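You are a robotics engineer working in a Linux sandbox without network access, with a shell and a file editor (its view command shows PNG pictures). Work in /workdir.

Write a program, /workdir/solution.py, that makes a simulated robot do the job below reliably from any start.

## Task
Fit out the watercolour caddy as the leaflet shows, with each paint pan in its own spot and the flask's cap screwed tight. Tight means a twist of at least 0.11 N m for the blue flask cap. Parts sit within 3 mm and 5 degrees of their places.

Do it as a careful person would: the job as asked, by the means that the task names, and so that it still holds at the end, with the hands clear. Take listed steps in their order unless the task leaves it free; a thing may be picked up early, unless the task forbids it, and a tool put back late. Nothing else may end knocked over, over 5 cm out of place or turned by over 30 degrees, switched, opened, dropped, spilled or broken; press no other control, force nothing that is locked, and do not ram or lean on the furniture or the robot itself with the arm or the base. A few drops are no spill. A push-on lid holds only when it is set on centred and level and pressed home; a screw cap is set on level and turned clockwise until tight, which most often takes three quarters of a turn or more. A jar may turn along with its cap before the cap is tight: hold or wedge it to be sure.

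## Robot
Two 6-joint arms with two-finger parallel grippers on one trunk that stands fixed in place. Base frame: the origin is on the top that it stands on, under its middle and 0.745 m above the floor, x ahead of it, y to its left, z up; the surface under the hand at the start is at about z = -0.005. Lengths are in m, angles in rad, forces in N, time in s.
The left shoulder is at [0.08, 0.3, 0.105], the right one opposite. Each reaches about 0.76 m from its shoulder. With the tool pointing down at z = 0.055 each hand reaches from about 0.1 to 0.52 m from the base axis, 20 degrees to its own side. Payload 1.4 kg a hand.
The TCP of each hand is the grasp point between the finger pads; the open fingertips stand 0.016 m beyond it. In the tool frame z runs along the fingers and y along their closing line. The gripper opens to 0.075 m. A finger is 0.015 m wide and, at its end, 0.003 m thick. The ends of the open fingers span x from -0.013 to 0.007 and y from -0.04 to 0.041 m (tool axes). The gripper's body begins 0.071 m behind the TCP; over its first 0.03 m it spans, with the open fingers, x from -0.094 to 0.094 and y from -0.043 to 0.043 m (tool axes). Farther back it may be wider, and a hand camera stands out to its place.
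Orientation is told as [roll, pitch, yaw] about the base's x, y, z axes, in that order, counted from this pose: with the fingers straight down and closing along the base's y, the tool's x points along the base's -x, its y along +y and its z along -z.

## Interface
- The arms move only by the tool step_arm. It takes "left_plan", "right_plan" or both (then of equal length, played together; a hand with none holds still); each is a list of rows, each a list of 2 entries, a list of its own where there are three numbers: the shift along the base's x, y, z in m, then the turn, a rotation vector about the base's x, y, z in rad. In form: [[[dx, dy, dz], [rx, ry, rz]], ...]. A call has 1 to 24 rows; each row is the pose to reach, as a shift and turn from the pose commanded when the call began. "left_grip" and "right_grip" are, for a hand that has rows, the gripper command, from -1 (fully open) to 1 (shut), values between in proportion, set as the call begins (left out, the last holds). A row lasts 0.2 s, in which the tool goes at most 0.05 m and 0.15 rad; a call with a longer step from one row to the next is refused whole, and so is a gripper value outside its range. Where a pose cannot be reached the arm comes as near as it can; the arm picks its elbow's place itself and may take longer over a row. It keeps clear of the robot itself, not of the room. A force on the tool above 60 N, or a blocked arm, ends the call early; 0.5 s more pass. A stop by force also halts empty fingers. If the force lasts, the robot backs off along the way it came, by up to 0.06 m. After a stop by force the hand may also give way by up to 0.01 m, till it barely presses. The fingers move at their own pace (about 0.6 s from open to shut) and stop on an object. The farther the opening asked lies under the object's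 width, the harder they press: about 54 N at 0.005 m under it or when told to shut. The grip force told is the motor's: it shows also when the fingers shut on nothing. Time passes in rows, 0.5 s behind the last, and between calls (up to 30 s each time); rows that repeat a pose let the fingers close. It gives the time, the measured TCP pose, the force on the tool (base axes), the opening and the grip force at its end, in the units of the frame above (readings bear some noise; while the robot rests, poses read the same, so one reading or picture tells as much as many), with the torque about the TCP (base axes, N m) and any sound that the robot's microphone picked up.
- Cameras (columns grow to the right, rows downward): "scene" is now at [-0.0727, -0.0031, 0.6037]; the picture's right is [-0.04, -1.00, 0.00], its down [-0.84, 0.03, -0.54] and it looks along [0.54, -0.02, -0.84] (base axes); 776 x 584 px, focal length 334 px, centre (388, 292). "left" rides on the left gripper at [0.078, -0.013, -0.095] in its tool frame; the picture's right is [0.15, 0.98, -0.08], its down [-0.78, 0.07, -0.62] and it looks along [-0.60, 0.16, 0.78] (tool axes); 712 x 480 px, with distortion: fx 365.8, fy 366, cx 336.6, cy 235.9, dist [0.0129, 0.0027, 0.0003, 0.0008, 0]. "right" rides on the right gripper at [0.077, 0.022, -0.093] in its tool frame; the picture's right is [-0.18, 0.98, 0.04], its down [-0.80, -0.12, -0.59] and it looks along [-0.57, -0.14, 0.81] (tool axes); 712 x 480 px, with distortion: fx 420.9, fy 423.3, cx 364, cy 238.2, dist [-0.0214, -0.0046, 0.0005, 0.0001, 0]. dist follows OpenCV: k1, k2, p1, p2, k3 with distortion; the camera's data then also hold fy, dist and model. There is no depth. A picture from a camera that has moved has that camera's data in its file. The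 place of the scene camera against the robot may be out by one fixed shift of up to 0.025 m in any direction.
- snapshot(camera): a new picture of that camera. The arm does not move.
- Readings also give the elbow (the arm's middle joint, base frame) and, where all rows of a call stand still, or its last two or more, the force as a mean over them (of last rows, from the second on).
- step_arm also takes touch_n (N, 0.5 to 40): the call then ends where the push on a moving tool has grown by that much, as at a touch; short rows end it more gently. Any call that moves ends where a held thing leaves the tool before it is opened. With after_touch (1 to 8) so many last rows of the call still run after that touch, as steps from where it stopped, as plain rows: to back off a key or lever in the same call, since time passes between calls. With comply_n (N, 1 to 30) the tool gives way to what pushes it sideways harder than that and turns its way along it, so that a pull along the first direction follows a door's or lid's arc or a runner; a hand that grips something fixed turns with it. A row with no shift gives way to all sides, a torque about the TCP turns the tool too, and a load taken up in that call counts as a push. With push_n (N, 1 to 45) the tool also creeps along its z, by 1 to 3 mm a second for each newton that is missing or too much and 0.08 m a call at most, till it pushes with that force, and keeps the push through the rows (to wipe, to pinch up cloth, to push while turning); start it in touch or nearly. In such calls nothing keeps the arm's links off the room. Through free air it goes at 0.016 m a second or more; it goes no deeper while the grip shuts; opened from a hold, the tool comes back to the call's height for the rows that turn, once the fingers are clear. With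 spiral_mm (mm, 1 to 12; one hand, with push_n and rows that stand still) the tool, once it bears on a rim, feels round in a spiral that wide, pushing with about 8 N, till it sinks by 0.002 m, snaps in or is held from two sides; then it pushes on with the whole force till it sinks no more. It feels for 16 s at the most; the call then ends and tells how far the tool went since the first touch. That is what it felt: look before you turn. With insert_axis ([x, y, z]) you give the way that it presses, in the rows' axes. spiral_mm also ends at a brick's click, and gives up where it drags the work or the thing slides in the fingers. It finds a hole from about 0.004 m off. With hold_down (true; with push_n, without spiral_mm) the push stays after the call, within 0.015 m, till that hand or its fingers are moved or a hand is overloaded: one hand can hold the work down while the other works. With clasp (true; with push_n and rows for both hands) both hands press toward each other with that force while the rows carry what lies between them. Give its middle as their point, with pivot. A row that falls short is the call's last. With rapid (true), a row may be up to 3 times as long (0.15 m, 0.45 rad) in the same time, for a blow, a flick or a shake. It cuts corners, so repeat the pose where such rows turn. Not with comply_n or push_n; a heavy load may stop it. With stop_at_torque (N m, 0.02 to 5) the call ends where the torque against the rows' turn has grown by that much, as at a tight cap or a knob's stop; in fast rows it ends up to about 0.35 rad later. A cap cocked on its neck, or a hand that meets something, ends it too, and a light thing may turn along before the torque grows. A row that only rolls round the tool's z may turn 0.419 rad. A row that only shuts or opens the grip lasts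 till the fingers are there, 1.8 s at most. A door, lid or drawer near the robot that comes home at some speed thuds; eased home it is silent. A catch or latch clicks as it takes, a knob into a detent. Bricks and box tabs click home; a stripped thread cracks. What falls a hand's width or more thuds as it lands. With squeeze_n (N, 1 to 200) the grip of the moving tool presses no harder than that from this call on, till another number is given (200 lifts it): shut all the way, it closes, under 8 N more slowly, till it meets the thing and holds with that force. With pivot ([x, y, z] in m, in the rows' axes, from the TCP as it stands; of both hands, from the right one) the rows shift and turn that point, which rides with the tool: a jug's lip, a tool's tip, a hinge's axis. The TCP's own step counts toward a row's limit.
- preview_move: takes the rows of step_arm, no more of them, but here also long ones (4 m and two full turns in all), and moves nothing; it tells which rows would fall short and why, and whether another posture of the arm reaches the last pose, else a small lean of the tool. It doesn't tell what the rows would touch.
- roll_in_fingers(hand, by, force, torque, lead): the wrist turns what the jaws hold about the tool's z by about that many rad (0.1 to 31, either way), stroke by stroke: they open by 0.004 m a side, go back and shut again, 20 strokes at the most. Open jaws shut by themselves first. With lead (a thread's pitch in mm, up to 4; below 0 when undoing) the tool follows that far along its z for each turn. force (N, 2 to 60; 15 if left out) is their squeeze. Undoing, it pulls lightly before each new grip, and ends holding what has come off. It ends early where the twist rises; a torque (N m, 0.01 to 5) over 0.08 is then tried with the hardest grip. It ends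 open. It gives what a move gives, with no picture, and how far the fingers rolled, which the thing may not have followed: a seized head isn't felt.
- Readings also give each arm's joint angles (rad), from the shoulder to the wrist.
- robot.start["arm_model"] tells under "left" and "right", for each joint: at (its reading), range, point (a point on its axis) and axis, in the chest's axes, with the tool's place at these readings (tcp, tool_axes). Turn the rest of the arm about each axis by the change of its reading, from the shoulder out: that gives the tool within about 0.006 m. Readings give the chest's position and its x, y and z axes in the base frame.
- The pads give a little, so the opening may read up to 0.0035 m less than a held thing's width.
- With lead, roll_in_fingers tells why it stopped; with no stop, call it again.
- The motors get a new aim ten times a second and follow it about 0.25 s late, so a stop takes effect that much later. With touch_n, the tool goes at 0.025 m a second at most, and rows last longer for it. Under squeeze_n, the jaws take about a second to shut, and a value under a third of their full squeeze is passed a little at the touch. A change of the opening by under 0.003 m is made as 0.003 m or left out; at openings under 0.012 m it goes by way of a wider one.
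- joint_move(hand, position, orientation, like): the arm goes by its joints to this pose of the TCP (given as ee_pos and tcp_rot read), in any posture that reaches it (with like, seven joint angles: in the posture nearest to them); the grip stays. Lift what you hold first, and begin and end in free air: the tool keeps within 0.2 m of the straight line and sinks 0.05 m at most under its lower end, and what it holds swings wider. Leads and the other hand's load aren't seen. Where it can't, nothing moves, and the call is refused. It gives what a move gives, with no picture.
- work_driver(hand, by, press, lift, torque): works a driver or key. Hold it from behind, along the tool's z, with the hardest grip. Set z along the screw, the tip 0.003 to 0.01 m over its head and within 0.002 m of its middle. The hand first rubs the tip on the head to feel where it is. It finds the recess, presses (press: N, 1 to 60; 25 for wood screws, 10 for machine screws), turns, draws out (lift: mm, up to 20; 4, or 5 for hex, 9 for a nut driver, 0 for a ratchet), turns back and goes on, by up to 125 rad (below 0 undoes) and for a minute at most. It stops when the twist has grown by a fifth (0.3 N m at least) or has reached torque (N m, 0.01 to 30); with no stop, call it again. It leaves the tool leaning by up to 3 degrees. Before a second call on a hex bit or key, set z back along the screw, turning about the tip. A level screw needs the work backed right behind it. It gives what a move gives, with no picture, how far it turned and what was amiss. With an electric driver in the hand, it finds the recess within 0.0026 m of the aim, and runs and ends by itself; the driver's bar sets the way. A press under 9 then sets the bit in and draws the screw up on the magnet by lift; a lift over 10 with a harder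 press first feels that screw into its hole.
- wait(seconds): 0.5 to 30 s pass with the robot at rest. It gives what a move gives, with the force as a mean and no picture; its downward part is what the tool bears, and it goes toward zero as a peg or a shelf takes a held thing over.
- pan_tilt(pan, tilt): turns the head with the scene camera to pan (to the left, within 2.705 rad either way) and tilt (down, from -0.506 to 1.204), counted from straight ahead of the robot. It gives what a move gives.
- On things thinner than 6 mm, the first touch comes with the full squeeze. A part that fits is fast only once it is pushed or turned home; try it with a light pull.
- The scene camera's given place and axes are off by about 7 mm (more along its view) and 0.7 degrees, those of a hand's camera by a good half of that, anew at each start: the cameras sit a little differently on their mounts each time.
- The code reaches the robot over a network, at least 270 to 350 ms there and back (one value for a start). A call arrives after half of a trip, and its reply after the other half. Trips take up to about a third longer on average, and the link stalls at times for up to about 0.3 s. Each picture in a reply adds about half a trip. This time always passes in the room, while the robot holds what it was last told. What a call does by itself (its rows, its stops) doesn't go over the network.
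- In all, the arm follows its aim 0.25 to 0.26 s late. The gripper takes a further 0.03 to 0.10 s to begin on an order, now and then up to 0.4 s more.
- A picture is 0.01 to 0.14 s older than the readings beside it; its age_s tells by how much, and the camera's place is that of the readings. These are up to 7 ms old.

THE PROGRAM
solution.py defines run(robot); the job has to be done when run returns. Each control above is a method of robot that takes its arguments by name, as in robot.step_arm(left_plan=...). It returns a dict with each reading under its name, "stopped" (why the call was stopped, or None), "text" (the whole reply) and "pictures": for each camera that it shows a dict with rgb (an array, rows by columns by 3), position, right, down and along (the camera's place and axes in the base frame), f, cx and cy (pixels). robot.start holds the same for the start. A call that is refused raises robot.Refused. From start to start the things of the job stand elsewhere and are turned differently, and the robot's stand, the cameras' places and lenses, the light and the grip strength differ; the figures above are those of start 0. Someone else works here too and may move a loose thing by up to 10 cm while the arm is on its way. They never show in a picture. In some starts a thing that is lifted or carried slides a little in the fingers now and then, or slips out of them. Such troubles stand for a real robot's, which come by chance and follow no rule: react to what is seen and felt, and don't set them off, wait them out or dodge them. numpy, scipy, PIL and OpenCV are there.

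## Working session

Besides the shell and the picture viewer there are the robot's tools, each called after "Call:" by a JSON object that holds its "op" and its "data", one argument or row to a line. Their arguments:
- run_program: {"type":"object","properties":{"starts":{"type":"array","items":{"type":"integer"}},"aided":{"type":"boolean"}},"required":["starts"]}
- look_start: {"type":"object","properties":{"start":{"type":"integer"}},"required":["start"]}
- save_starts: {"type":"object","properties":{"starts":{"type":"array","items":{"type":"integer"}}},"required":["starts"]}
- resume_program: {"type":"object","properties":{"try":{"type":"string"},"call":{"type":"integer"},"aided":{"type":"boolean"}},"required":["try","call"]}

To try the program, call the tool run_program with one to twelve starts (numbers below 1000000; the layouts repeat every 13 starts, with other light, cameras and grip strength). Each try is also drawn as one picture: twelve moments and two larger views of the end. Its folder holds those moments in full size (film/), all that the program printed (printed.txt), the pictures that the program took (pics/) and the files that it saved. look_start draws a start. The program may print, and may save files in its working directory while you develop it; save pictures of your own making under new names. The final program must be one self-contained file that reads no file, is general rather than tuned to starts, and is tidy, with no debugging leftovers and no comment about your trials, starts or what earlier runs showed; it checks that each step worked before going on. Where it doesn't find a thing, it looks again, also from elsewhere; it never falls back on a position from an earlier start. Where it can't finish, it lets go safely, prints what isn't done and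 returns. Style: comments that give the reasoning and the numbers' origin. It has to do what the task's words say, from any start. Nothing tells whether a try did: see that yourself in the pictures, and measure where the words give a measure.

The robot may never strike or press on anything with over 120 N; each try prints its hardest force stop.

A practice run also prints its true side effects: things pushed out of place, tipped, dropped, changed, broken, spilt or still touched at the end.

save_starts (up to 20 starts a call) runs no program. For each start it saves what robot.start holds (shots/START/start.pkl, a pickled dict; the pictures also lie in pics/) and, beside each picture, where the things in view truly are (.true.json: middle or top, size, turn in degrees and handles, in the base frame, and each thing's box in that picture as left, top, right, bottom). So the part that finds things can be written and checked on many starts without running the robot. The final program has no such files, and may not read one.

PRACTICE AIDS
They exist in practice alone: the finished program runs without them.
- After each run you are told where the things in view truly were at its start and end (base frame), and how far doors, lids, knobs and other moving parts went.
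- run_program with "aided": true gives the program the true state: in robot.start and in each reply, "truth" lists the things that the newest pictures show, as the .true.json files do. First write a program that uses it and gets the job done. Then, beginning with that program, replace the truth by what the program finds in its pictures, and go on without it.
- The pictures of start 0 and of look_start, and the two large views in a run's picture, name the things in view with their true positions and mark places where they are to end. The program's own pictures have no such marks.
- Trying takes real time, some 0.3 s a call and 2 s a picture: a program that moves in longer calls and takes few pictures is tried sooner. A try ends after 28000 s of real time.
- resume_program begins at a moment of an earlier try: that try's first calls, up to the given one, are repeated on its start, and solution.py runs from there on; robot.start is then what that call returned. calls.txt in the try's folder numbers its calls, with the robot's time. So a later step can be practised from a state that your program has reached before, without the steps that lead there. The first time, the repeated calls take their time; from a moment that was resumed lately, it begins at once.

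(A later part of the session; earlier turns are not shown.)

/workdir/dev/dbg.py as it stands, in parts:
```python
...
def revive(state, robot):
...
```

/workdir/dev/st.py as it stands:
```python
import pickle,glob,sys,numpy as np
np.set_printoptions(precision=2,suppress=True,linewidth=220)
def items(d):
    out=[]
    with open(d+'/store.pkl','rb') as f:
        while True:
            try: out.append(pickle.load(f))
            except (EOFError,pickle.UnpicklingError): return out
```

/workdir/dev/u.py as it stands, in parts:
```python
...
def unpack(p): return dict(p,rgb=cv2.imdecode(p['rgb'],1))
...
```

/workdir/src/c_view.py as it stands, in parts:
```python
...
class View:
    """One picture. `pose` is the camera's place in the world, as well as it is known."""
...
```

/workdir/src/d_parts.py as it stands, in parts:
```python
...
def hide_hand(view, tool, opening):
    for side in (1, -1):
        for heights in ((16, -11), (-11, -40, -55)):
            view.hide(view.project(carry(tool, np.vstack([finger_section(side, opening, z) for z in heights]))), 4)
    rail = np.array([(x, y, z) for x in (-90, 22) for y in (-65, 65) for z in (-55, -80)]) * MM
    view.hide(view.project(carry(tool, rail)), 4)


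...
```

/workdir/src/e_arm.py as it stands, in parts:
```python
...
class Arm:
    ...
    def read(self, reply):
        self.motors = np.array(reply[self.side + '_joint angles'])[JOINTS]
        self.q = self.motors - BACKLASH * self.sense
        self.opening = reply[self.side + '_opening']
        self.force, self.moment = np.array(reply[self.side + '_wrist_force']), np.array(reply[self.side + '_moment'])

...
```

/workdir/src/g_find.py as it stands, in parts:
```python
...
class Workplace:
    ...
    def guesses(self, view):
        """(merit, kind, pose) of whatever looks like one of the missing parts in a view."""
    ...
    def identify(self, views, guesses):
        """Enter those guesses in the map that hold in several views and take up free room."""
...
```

Call:
{"op": "run_program", "data": {
  "starts": [39,40,41,42,43,44,45,47,48,49],
  "aided": true
}}

```text
start 39: the program ran to its end; ended at 177 s after 96 calls; force stops 0; side effects: none; picture: runs/009_start39/film.png
truly, at the start (base frame, m): walnut watercolour caddy middle [0.305, 0.12, 0.024], turned -97.0 degrees; black pan rack middle [0.453, 0.102, 0.015], turned 83.0 degrees; black pan rack middle [0.409, -0.26, 0.015], turned 83.0 degrees; yellow paint pan middle [0.245, -0.165, 0.015], turned -11.0 degrees; orange paint pan middle [0.41, 0.376, 0.015], turned 71.0 degrees; red paint pan middle [0.336, 0.383, 0.015], turned 143.0 degrees; pink paint pan middle [0.347, -0.268, 0.015], turned -104.0 degrees; purple paint pan middle [0.299, -0.222, 0.015], turned 65.0 degrees; blue paint pan middle [0.289, 0.304, 0.015], turned -61.0 degrees; teal paint pan middle [0.355, 0.334, 0.015], turned 69.0 degrees; green paint pan middle [0.301, -0.181, 0.015], turned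 -101.0 degrees; beige paint pan middle [0.284, 0.4, 0.015], turned -34.0 degrees; brown paint pan middle [0.407, 0.331, 0.015], turned -109.0 degrees; grey paint pan middle [0.245, -0.22, 0.015], turned -29.0 degrees; black paint pan middle [0.365, -0.184, 0.015], turned 65.0 degrees; square water flask middle [0.337, -0.334, 0.04], turned -154.0 degrees
truly, at the end (base frame, m): walnut watercolour caddy middle [0.305, 0.12, 0.024], turned -97.0 degrees; black pan rack middle [0.453, 0.102, 0.015], turned 83.0 degrees; black pan rack middle [0.409, -0.26, 0.015], turned 83.0 degrees; yellow paint pan middle [0.245, -0.165, 0.015], turned -11.0 degrees; orange paint pan middle [0.41, 0.376, 0.015], turned 71.0 degrees; red paint pan middle [0.336, 0.383, 0.015], turned 143.0 degrees; pink paint pan middle [0.347, -0.268, 0.015], turned -104.0 degrees; purple paint pan middle [0.299, -0.222, 0.015], turned 65.0 degrees; blue paint pan middle [0.289, 0.304, 0.015], turned -61.0 degrees; teal paint pan middle [0.355, 0.334, 0.015], turned 69.0 degrees; green paint pan middle [0.301, -0.181, 0.015], turned -101.0 degrees; beige paint pan middle [0.284, 0.4, 0.015], turned -34.0 degrees; brown paint pan middle [0.407, 0.331, 0.015], turned -109.0 degrees; grey paint pan middle [0.245, -0.22, 0.015], turned -29.0 degrees; black paint pan middle [0.365, -0.184, 0.015], turned 65.0 degrees; square water flask middle [0.337, -0.334, 0.04], turned -154.0 degrees

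start 40: the program ran to its end; ended at 175 s after 94 calls; force stops 0; side effects: none; picture: runs/009_start40/film.png
truly, at the start (base frame, m): walnut watercolour caddy middle [0.313, 0.084, 0.018], turned -107.0 degrees; black pan rack middle [0.454, 0.068, 0.01], turned 79.0 degrees; black pan rack middle [0.373, -0.273, 0.01], turned 81.0 degrees; yellow paint pan middle [0.309, -0.237, 0.01], turned 47.0 degrees; orange paint pan middle [0.432, 0.253, 0.01], turned 138.0 degrees; red paint pan middle [0.458, 0.331, 0.01], turned 141.0 degrees; pink paint pan middle [0.338, -0.196, 0.01], turned 82.0 degrees; purple paint pan middle [0.319, 0.356, 0.01], turned 56.0 degrees; blue paint pan middle [0.36, 0.262, 0.01], turned -84.0 degrees; teal paint pan middle [0.291, 0.309, 0.01], turned -168.0 degrees; green paint pan middle [0.223, -0.218, 0.01], turned 78.0 degrees; beige paint pan middle [0.261, -0.25, 0.01], turned -158.0 degrees; brown paint pan middle [0.229, -0.16, 0.01], turned 87.0 degrees; grey paint pan middle [0.357, 0.339, 0.01], turned 147.0 degrees; black paint pan middle [0.286, -0.172, 0.01], turned -152.0 degrees; square water flask middle [0.289, -0.306, 0.033], turned 79.0 degrees
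truly, at the end (base frame, m): walnut watercolour caddy middle [0.313, 0.084, 0.018], turned -107.0 degrees; black pan rack middle [0.454, 0.068, 0.01], turned 79.0 degrees; black pan rack middle [0.373, -0.273, 0.01], turned 81.0 degrees; yellow paint pan middle [0.309, -0.237, 0.01], turned 47.0 degrees; orange paint pan middle [0.432, 0.253, 0.01], turned 138.0 degrees; red paint pan middle [0.458, 0.331, 0.01], turned 141.0 degrees; pink paint pan middle [0.338, -0.196, 0.01], turned 82.0 degrees; purple paint pan middle [0.319, 0.356, 0.01], turned 56.0 degrees; blue paint pan middle [0.36, 0.262, 0.01], turned -84.0 degrees; teal paint pan middle [0.291, 0.309, 0.01], turned -168.0 degrees; green paint pan middle [0.223, -0.218, 0.01], turned 78.0 degrees; beige paint pan middle [0.261, -0.25, 0.01], turned -158.0 degrees; brown paint pan middle [0.229, -0.16, 0.01], turned 87.0 degrees; grey paint pan middle [0.357, 0.339, 0.01], turned 147.0 degrees; black paint pan middle [0.286, -0.172, 0.01], turned -152.0 degrees; square water flask middle [0.289, -0.306, 0.033], turned 79.0 degrees

start 41: the program ran to its end; ended at 173 s after 92 calls; force stops 0; side effects: none; picture: runs/009_start41/film.png
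truly, at the start (base frame, m): walnut watercolour caddy middle [0.327, 0.17, 0.019], turned -96.0 degrees; black pan rack middle [0.475, 0.127, 0.01], turned 84.0 degrees; black pan rack middle [0.43, -0.192, 0.01], turned 83.0 degrees; yellow paint pan middle [0.338, -0.096, 0.01], turned -115.0 degrees; orange paint pan middle [0.29, 0.416, 0.01], turned -178.0 degrees; red paint pan middle [0.448, 0.401, 0.01], turned 27.0 degrees; pink paint pan middle [0.422, 0.338, 0.01], turned 134.0 degrees; purple paint pan middle [0.365, 0.341, 0.01], turned -120.0 degrees; blue paint pan middle [0.243, -0.192, 0.01], turned 105.0 degrees; teal paint pan middle [0.359, -0.159, 0.01], turned -133.0 degrees; green paint pan middle [0.277, -0.095, 0.01], turned -72.0 degrees; beige paint pan middle [0.325, -0.182, 0.01], turned -126.0 degrees; brown paint pan middle [0.298, 0.36, 0.01], turned -34.0 degrees; grey paint pan middle [0.398, 0.398, 0.01], turned 135.0 degrees; black paint pan middle [0.388, -0.125, 0.01], turned 150.0 degrees; square water flask middle [0.368, -0.236, 0.035], turned 17.0 degrees
truly, at the end (base frame, m): walnut watercolour caddy middle [0.327, 0.17, 0.019], turned -96.0 degrees; black pan rack middle [0.475, 0.127, 0.01], turned 84.0 degrees; black pan rack middle [0.43, -0.192, 0.01], turned 83.0 degrees; yellow paint pan middle [0.338, -0.096, 0.01], turned -115.0 degrees; orange paint pan middle [0.29, 0.416, 0.01], turned -178.0 degrees; red paint pan middle [0.448, 0.401, 0.01], turned 27.0 degrees; pink paint pan middle [0.422, 0.338, 0.01], turned 134.0 degrees; purple paint pan middle [0.365, 0.341, 0.01], turned -120.0 degrees; blue paint pan middle [0.243, -0.192, 0.01], turned 105.0 degrees; teal paint pan middle [0.359, -0.159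, 0.01], turned -133.0 degrees; green paint pan middle [0.277, -0.095, 0.01], turned -72.0 degrees; beige paint pan middle [0.325, -0.182, 0.01], turned -126.0 degrees; brown paint pan middle [0.298, 0.36, 0.01], turned -34.0 degrees; grey paint pan middle [0.398, 0.398, 0.01], turned 135.0 degrees; black paint pan middle [0.388, -0.125, 0.01], turned 150.0 degrees; square water flask middle [0.368, -0.236, 0.035], turned 17.0 degrees

start 42: the program ran to its end; ended at 178 s after 97 calls; force stops 0; side effects: none; picture: runs/009_start42/film.png
truly, at the start (base frame, m): walnut watercolour caddy middle [0.253, 0.187, 0.018], turned -84.0 degrees; black pan rack middle [0.398, 0.205, 0.009], turned 92.0 degrees; black pan rack middle [0.427, -0.146, 0.009], turned -90.0 degrees; yellow paint pan middle [0.376, -0.152, 0.009], turned -105.0 degrees; orange paint pan middle [0.369, -0.1, 0.009], turned -97.0 degrees; pink paint pan middle [0.327, -0.141, 0.009], turned 31.0 degrees; purple paint pan middle [0.312, 0.453, 0.009], turned -176.0 degrees; blue paint pan middle [0.265, -0.155, 0.009], turned 44.0 degrees; teal paint pan middle [0.331, 0.362, 0.009], turned -95.0 degrees; green paint pan middle [0.259, 0.417, 0.009], turned -17.0 degrees; beige paint pan middle [0.316, -0.083, 0.009], turned 137.0 degrees; grey paint pan middle [0.271, 0.366, 0.009], turned 78.0 degrees; black paint pan middle [0.255, -0.087, 0.009], turned 81.0 degrees; square water flask middle [0.368, -0.215, 0.033], turned 70.0 degrees; small rinsing cup middle [0.462, -0.28, 0.02], turned 60.0 degrees; twin mixing dish middle [0.26, -0.305, 0.01], turned 21.0 degrees
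truly, at the end (base frame, m): walnut watercolour caddy middle [0.253, 0.187, 0.018], turned -84.0 degrees; black pan rack middle [0.398, 0.205, 0.009], turned 92.0 degrees; black pan rack middle [0.427, -0.146, 0.009], turned -90.0 degrees; yellow paint pan middle [0.376, -0.152, 0.009], turned -105.0 degrees; orange paint pan middle [0.369, -0.1, 0.009], turned -97.0 degrees; red paint pan middle [0.174, 0.377, 0.009], turned -120.0 degrees; pink paint pan middle [0.327, -0.141, 0.009], turned 31.0 degrees; purple paint pan middle [0.312, 0.453, 0.009], turned -176.0 degrees; blue paint pan middle [0.265, -0.155, 0.009], turned 44.0 degrees; teal paint pan middle [0.331, 0.362, 0.009], turned -95.0 degrees; green paint pan middle [0.259, 0.417, 0.009], turned -17.0 degrees; beige paint pan middle [0.316, -0.083, 0.009], turned 137.0 degrees; grey paint pan middle [0.271, 0.366, 0.009], turned 78.0 degrees; black paint pan middle [0.255, -0.087, 0.009], turned 81.0 degrees; square water flask middle [0.368, -0.215, 0.033], turned 70.0 degrees; small rinsing cup middle [0.462, -0.28, 0.02], turned 60.0 degrees

start 43: the program ran to its end; ended at 170 s after 91 calls; force stops 0; side effects: none; picture: runs/009_start43/film.png
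truly, at the start (base frame, m): walnut watercolour caddy middle [0.259, 0.173, 0.021], turned -86.0 degrees; black pan rack middle [0.403, 0.183, 0.013], turned 85.0 degrees; black pan rack middle [0.449, -0.18, 0.013], turned 91.0 degrees; yellow paint pan middle [0.326, 0.347, 0.013], turned -82.0 degrees; red paint pan middle [0.313, -0.14, 0.013], turned 95.0 degrees; pink paint pan middle [0.315, 0.407, 0.013], turned 0.0 degrees; purple paint pan middle [0.383, -0.115, 0.013], turned 87.0 degrees; blue paint pan middle [0.275, -0.181, 0.013], turned -13.0 degrees; green paint pan middle [0.25, -0.12, 0.013], turned 68.0 degrees; beige paint pan middle [0.391, -0.152, 0.013], turned 107.0 degrees; brown paint pan middle [0.319, -0.184, 0.013], turned -169.0 degrees; grey paint pan middle [0.25, 0.376, 0.013], turned 160.0 degrees; black paint pan middle [0.191, 0.344, 0.013], turned 147.0 degrees; square water flask middle [0.368, -0.228, 0.035], turned -121.0 degrees; small rinsing cup middle [0.457, -0.293, 0.023], turned -118.0 degrees; twin mixing dish middle [0.274, -0.348, 0.014], turned -149.0 degrees
truly, at the end (base frame, m): walnut watercolour caddy middle [0.259, 0.173, 0.021], turned -86.0 degrees; black pan rack middle [0.403, 0.183, 0.013], turned 85.0 degrees; black pan rack middle [0.449, -0.18, 0.013], turned 91.0 degrees; yellow paint pan middle [0.326, 0.347, 0.013], turned -82.0 degrees; orange paint pan middle [0.256, 0.434, 0.013], turned -69.0 degrees; red paint pan middle [0.313, -0.14, 0.013], turned 95.0 degrees; pink paint pan middle [0.315, 0.407, 0.013], turned 0.0 degrees; purple paint pan middle [0.383, -0.115, 0.013], turned 87.0 degrees; blue paint pan middle [0.275, -0.181, 0.013], turned -13.0 degrees; green paint pan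 middle [0.25, -0.12, 0.013], turned 68.0 degrees; beige paint pan middle [0.391, -0.152, 0.013], turned 107.0 degrees; brown paint pan middle [0.319, -0.184, 0.013], turned -169.0 degrees; grey paint pan middle [0.25, 0.376, 0.013], turned 160.0 degrees; black paint pan middle [0.191, 0.344, 0.013], turned 147.0 degrees; square water flask middle [0.368, -0.228, 0.035], turned -121.0 degrees; small rinsing cup middle [0.457, -0.293, 0.023], turned -118.0 degrees

start 44: the program ran to its end; ended at 179 s after 93 calls; force stops 0; side effects: none; picture: runs/009_start44/film.png
truly, at the start (base frame, m): walnut watercolour caddy middle [0.24, 0.164, 0.025], turned -85.0 degrees; black pan rack middle [0.39, 0.174, 0.016], turned 95.0 degrees; black pan rack middle [0.42, -0.199, 0.016], turned 98.0 degrees; yellow paint pan middle [0.237, -0.133, 0.016], turned 136.0 degrees; orange paint pan middle [0.254, 0.379, 0.016], turned -172.0 degrees; purple paint pan middle [0.296, -0.145, 0.016], turned 21.0 degrees; blue paint pan middle [0.348, -0.151, 0.016], turned -1.0 degrees; teal paint pan middle [0.232, -0.203, 0.016], turned 95.0 degrees; beige paint pan middle [0.371, -0.099, 0.016], turned 128.0 degrees; brown paint pan middle [0.299, -0.205, 0.016], turned -29.0 degrees; grey paint pan middle [0.21, 0.353, 0.016], turned 133.0 degrees; black paint pan middle [0.337, 0.364, 0.016], turned 114.0 degrees; square water flask middle [0.349, -0.258, 0.04], turned 0.0 degrees; small rinsing cup middle [0.431, -0.337, 0.027], turned 77.0 degrees; twin mixing dish middle [0.269, -0.331, 0.017], turned -50.0 degrees; pink block eraser middle [0.363, -0.317, 0.017], turned -28.0 degrees
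truly, at the end (base frame, m): walnut watercolour caddy middle [0.24, 0.164, 0.025], turned -85.0 degrees; black pan rack middle [0.39, 0.174, 0.016], turned 95.0 degrees; black pan rack middle [0.42, -0.199, 0.016], turned 98.0 degrees; yellow paint pan middle [0.237, -0.133, 0.016], turned 136.0 degrees; orange paint pan middle [0.254, 0.379, 0.016], turned -172.0 degrees; red paint pan middle [0.295, 0.456, 0.016], turned 158.0 degrees; pink paint pan middle [0.231, 0.426, 0.016], turned -128.0 degrees; purple paint pan middle [0.296, -0.145, 0.016], turned 21.0 degrees; blue paint pan middle [0.348, -0.151, 0.016], turned -1.0 degrees; teal paint pan middle [0.232, -0.203, 0.016], turned 95.0 degrees; green paint pan middle [0.181, 0.406, 0.016], turned 102.0 degrees; beige paint pan middle [0.371, -0.099, 0.016], turned 128.0 degrees; brown paint pan middle [0.299, -0.205, 0.016], turned -29.0 degrees; grey paint pan middle [0.21, 0.353, 0.016], turned 133.0 degrees; black paint pan middle [0.337, 0.364, 0.016], turned 114.0 degrees; square water flask middle [0.349, -0.258, 0.04], turned 0.0 degrees

start 45: the program ran to its end; ended at 185 s after 97 calls; force stops 0; side effects: none; picture: runs/009_start45/film.png
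truly, at the start (base frame, m): walnut watercolour caddy middle [0.259, 0.251, 0.018], turned -77.0 degrees; black pan rack middle [0.405, 0.296, 0.01], turned 106.0 degrees; black pan rack middle [0.464, -0.057, 0.01], turned 97.0 degrees; yellow paint pan middle [0.407, -0.039, 0.01], turned 66.0 degrees; orange paint pan middle [0.154, 0.487, 0.01], turned -72.0 degrees; red paint pan middle [0.253, 0.436, 0.01], turned 131.0 degrees; pink paint pan middle [0.369, -0.081, 0.01], turned 78.0 degrees; purple paint pan middle [0.301, -0.024, 0.01], turned 50.0 degrees; blue paint pan middle [0.284, 0.485, 0.01], turned 174.0 degrees; teal paint pan middle [0.389, 0.004, 0.01], turned -78.0 degrees; green paint pan middle [0.188, 0.44, 0.01], turned -153.0 degrees; beige paint pan middle [0.359, -0.034, 0.01], turned -5.0 degrees; brown paint pan middle [0.312, -0.072, 0.01], turned -75.0 degrees; grey paint pan middle [0.221, 0.474, 0.01], turned 16.0 degrees; black paint pan middle [0.306, 0.435, 0.01], turned -172.0 degrees; square water flask middle [0.431, -0.158, 0.032], turned 16.0 degrees
truly, at the end (base frame, m): walnut watercolour caddy middle [0.259, 0.251, 0.018], turned -77.0 degrees; black pan rack middle [0.405, 0.296, 0.01], turned 106.0 degrees; black pan rack middle [0.464, -0.057, 0.01], turned 97.0 degrees; yellow paint pan middle [0.407, -0.039, 0.01], turned 66.0 degrees; red paint pan middle [0.253, 0.436, 0.01], turned 131.0 degrees; pink paint pan middle [0.369, -0.081, 0.01], turned 78.0 degrees; purple paint pan middle [0.301, -0.024, 0.01], turned 50.0 degrees; blue paint pan middle [0.284, 0.485, 0.01], turned 174.0 degrees; teal paint pan middle [0.389, 0.004, 0.01], turned -78.0 degrees; green paint pan middle [0.188, 0.44, 0.01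], turned -153.0 degrees; beige paint pan middle [0.359, -0.034, 0.01], turned -5.0 degrees; brown paint pan middle [0.312, -0.072, 0.01], turned -75.0 degrees; grey paint pan middle [0.221, 0.474, 0.01], turned 16.0 degrees; black paint pan middle [0.306, 0.435, 0.01], turned -172.0 degrees; square water flask middle [0.431, -0.158, 0.032], turned 16.0 degrees; small rinsing cup middle [0.511, -0.169, 0.02], turned 174.0 degrees

start 47: the program ran to its end; ended at 181 s after 95 calls; force stops 0; side effects: none; picture: runs/009_start47/film.png
truly, at the start (base frame, m): walnut watercolour caddy middle [0.265, 0.118, 0.022], turned -94.0 degrees; black pan rack middle [0.414, 0.104, 0.014], turned -100.0 degrees; black pan rack middle [0.377, -0.257, 0.014], turned 91.0 degrees; yellow paint pan middle [0.38, 0.3, 0.014], turned 61.0 degrees; orange paint pan middle [0.269, -0.221, 0.014], turned -124.0 degrees; red paint pan middle [0.259, 0.289, 0.014], turned 88.0 degrees; pink paint pan middle [0.32, 0.369, 0.014], turned 35.0 degrees; purple paint pan middle [0.212, -0.156, 0.014], turned -165.0 degrees; blue paint pan middle [0.284, -0.159, 0.014], turned 145.0 degrees; teal paint pan middle [0.324, -0.244, 0.014], turned -92.0 degrees; green paint pan middle [0.289, 0.331, 0.014], turned 104.0 degrees; beige paint pan middle [0.33, -0.165, 0.014], turned -35.0 degrees; brown paint pan middle [0.226, 0.393, 0.014], turned 159.0 degrees; grey paint pan middle [0.219, -0.213, 0.014], turned -36.0 degrees; black paint pan middle [0.387, 0.362, 0.014], turned -140.0 degrees; square water flask middle [0.315, -0.318, 0.036], turned -99.0 degrees
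truly, at the end (base frame, m): walnut watercolour caddy middle [0.265, 0.118, 0.022], turned -94.0 degrees; black pan rack middle [0.414, 0.104, 0.014], turned -100.0 degrees; black pan rack middle [0.377, -0.257, 0.014], turned 91.0 degrees; yellow paint pan middle [0.38, 0.3, 0.014], turned 61.0 degrees; orange paint pan middle [0.269, -0.221, 0.014], turned -124.0 degrees; red paint pan middle [0.259, 0.289, 0.014], turned 88.0 degrees; pink paint pan middle [0.32, 0.369, 0.014], turned 35.0 degrees; purple paint pan middle [0.212, -0.156, 0.014], turned -165.0 degrees; blue paint pan middle [0.284, -0.159, 0.014], turned 145.0 degrees; teal paint pan middle [0.324, -0.244, 0.014], turned -92.0 degrees; green paint pan middle [0.289, 0.331, 0.014], turned 104.0 degrees; beige paint pan middle [0.33, -0.165, 0.014], turned -35.0 degrees; brown paint pan middle [0.226, 0.393, 0.014], turned 159.0 degrees; grey paint pan middle [0.219, -0.213, 0.014], turned -36.0 degrees; black paint pan middle [0.387, 0.362, 0.014], turned -140.0 degrees; square water flask middle [0.315, -0.318, 0.036], turned -99.0 degrees

start 48: the program ran to its end; ended at 182 s after 95 calls; force stops 0; side effects: none; picture: runs/009_start48/film.png
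truly, at the start (base frame, m): walnut watercolour caddy middle [0.266, 0.175, 0.023], turned -83.0 degrees; black pan rack middle [0.414, 0.175, 0.014], turned 98.0 degrees; black pan rack middle [0.441, -0.157, 0.014], turned 91.0 degrees; yellow paint pan middle [0.296, 0.433, 0.014], turned -18.0 degrees; orange paint pan middle [0.267, -0.117, 0.014], turned -130.0 degrees; red paint pan middle [0.27, 0.369, 0.014], turned 148.0 degrees; pink paint pan middle [0.33, -0.159, 0.014], turned 171.0 degrees; purple paint pan middle [0.39, -0.074, 0.014], turned 100.0 degrees; teal paint pan middle [0.206, 0.373, 0.014], turned -152.0 degrees; beige paint pan middle [0.33, -0.115, 0.014], turned -69.0 degrees; brown paint pan middle [0.333, 0.387, 0.014], turned -161.0 degrees; grey paint pan middle [0.388, -0.139, 0.014], turned -97.0 degrees; black paint pan middle [0.288, -0.157, 0.014], turned 119.0 degrees; square water flask middle [0.379, -0.229, 0.037], turned 85.0 degrees; small rinsing cup middle [0.473, -0.271, 0.025], turned 169.0 degrees; twin mixing dish middle [0.295, -0.319, 0.015], turned 18.0 degrees
truly, at the end (base frame, m): walnut watercolour caddy middle [0.266, 0.175, 0.023], turned -83.0 degrees; black pan rack middle [0.414, 0.175, 0.014], turned 98.0 degrees; black pan rack middle [0.441, -0.157, 0.014], turned 91.0 degrees; yellow paint pan middle [0.296, 0.433, 0.014], turned -18.0 degrees; orange paint pan middle [0.267, -0.117, 0.014], turned -130.0 degrees; red paint pan middle [0.27, 0.369, 0.014], turned 148.0 degrees; pink paint pan middle [0.33, -0.159, 0.014], turned 171.0 degrees; purple paint pan middle [0.39, -0.074, 0.014], turned 100.0 degrees; blue paint pan middle [0.187, 0.418, 0.014], turned 167.0 degrees; teal paint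 pan middle [0.206, 0.373, 0.014], turned -152.0 degrees; green paint pan middle [0.233, 0.418, 0.014], turned -147.0 degrees; beige paint pan middle [0.33, -0.115, 0.014], turned -69.0 degrees; brown paint pan middle [0.333, 0.387, 0.014], turned -161.0 degrees; grey paint pan middle [0.388, -0.139, 0.014], turned -97.0 degrees; black paint pan middle [0.288, -0.157, 0.014], turned 119.0 degrees; square water flask middle [0.379, -0.229, 0.037], turned 85.0 degrees

start 49: the program ran to its end; ended at 171 s after 93 calls; force stops 0; side effects: none; picture: runs/009_start49/film.png
truly, at the start (base frame, m): walnut watercolour caddy middle [0.275, 0.174, 0.02], turned -86.0 degrees; black pan rack middle [0.425, 0.176, 0.01], turned 94.0 degrees; black pan rack middle [0.448, -0.163, 0.01], turned -86.0 degrees; yellow paint pan middle [0.206, 0.356, 0.01], turned 58.0 degrees; orange paint pan middle [0.233, 0.408, 0.01], turned 46.0 degrees; red paint pan middle [0.27, -0.098, 0.01], turned -93.0 degrees; pink paint pan middle [0.341, 0.409, 0.01], turned 122.0 degrees; purple paint pan middle [0.288, 0.358, 0.01], turned 70.0 degrees; blue paint pan middle [0.389, -0.169, 0.01], turned 128.0 degrees; teal paint pan middle [0.32, -0.118, 0.01], turned -175.0 degrees; green paint pan middle [0.328, -0.167, 0.01], turned -92.0 degrees; beige paint pan middle [0.375, -0.114, 0.01], turned 69.0 degrees; brown paint pan middle [0.265, -0.155, 0.01], turned -128.0 degrees; grey paint pan middle [0.361, 0.365, 0.01], turned 63.0 degrees; black paint pan middle [0.276, 0.429, 0.01], turned 97.0 degrees; square water flask middle [0.369, -0.253, 0.036], turned 74.0 degrees
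truly, at the end (base frame, m): walnut watercolour caddy middle [0.275, 0.174, 0.02], turned -86.0 degrees; black pan rack middle [0.425, 0.176, 0.01], turned 94.0 degrees; black pan rack middle [0.448, -0.163, 0.01], turned -86.0 degrees; yellow paint pan middle [0.206, 0.356, 0.01], turned 58.0 degrees; orange paint pan middle [0.233, 0.408, 0.01], turned 46.0 degrees; red paint pan middle [0.27, -0.098, 0.01], turned -93.0 degrees; pink paint pan middle [0.341, 0.409, 0.01], turned 122.0 degrees; purple paint pan middle [0.288, 0.358, 0.01], turned 70.0 degrees; blue paint pan middle [0.389, -0.169, 0.01], turned 128.0 degrees; teal paint pan middle [0.32, -0.118, 0.01], turned -175.0 degrees; green paint pan middle [0.328, -0.167, 0.01], turned -92.0 degrees; beige paint pan middle [0.375, -0.114, 0.01], turned 69.0 degrees; brown paint pan middle [0.265, -0.155, 0.01], turned -128.0 degrees; grey paint pan middle [0.361, 0.365, 0.01], turned 63.0 degrees; black paint pan middle [0.276, 0.429, 0.01], turned 97.0 degrees; square water flask middle [0.369, -0.253, 0.036], turned 74.0 degrees
```

```bash
cd /workdir; python3 - <<'E'
s=open('dev/u.py').read()
s+='''
def load(d,check,tag=None):
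    its=items(d); st=[it for it in its if it[1]=='check' and it[2]==check][0]
    job=revive(st[3],None); out=[]
    for it in its:
        if it[1]=='view' and (tag is None or (tag(it) if callable(tag) else it[3]==tag)): out.append(mkview(it))
    return job,out
def mkview(it):
    v=View(unpack(it[8])); v.pose=it[4]; hide_hand(v,it[5],it[6]); v.tag=it[3]; v.truth=it[7]; v.call=it[0]; v.tool=it[5]; v.side=it[2]; v.opening=it[6]; return v
'''
open('dev/u.py','w').write(s)
E
cat > dev/t18.py <<'E'
from u import *
import time
cv2.setNumThreads(1)
LOG=[]
def note(*a): LOG.append(a)
for d in sys.argv[1:]:
    job,V=load(d,'calib','survey'); m=job.map; t=time.process_time(); LOG.clear()
    gs=[g for v in V for g in m.guesses(v)]; t1=time.process_time(); m.identify(V,gs)
    line=[]
    for n,k in m.kinds.items():
        L=[l for l in LOG if l[0]=='guess' and l[1]==n]; tk=[l[2] for l in L if l[5]]; fr=[l[2] for l in L if l[4] and not l[5]]; ot=[l[2] for l in L if not l[4]]
        line.append('%s %s%.2f/%.2f/%.2f'%(n,'MISS '*(len(tk)<k.count),min(tk or [0]),max(fr or [0]),max(ot or [0])))
    print(d[-2:],' '.join(line),'t %.0f %.0f'%(t1-t,time.process_time()-t1),flush=True)
    T={}
    for tr in [job.truth0 or []]+[v.truth or [] for v in V]:
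        for x in tr: T[x['name']+str(x['centre'][1]>0)*('rack' in x['name'])]=x
    pickle.dump((m.caddy,m.unit,T,[(th.kind.name,th.pose,th.colours) for th in m.things]),open('dev/map_%s.pkl'%d.split('start')[1],'wb'))
E
export OMP_NUM_THREADS=1 OPENBLAS_NUM_THREADS=1; (python3 dev/t18.py runs/009_start{39,40,41,42,43} & python3 dev/t18.py runs/009_start{44,45,47,48,49}; wait)
```

```text
Traceback (most recent call last):
  File "/workdir/dev/t18.py", line 8, in <module>
    gs=[g for v in V for g in m.guesses(v)]; t1=time.process_time(); m.identify(V,gs)
                                                                     ~~~~~~~~~~^^^^^^
  File "/workdir/src/g_find.py", line 127, in identify
    if worth > 0.5: note('guess', thing.name, worth, thing.merits[:6], 'free' * free, 'TAKEN' * bool(free and worth > .58 and thing.kind in self.missing()), (carry(inverse(self.board), thing.pose[:3, 3]) * 1e3).round(1), round(yaw_of(thing.pose) / DEG))  #dbg
                                                                       ~~~~~~~^~~~~~
TypeError: can't multiply sequence by non-int of type 'numpy.bool'
Traceback (most recent call last):
  File "/workdir/dev/t18.py", line 8, in <module>
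    gs=[g for v in V for g in m.guesses(v)]; t1=time.process_time(); m.identify(V,gs)
                                                                     ~~~~~~~~~~^^^^^^
  File "/workdir/src/g_find.py", line 127, in identify
    if worth > 0.5: note('guess', thing.name, worth, thing.merits[:6], 'free' * free, 'TAKEN' * bool(free and worth > .58 and thing.kind in self.missing()), (carry(inverse(self.board), thing.pose[:3, 3]) * 1e3).round(1), round(yaw_of(thing.pose) / DEG))  #dbg
                                                                       ~~~~~~~^~~~~~
TypeError: can't multiply sequence by non-int of type 'numpy.bool'
```

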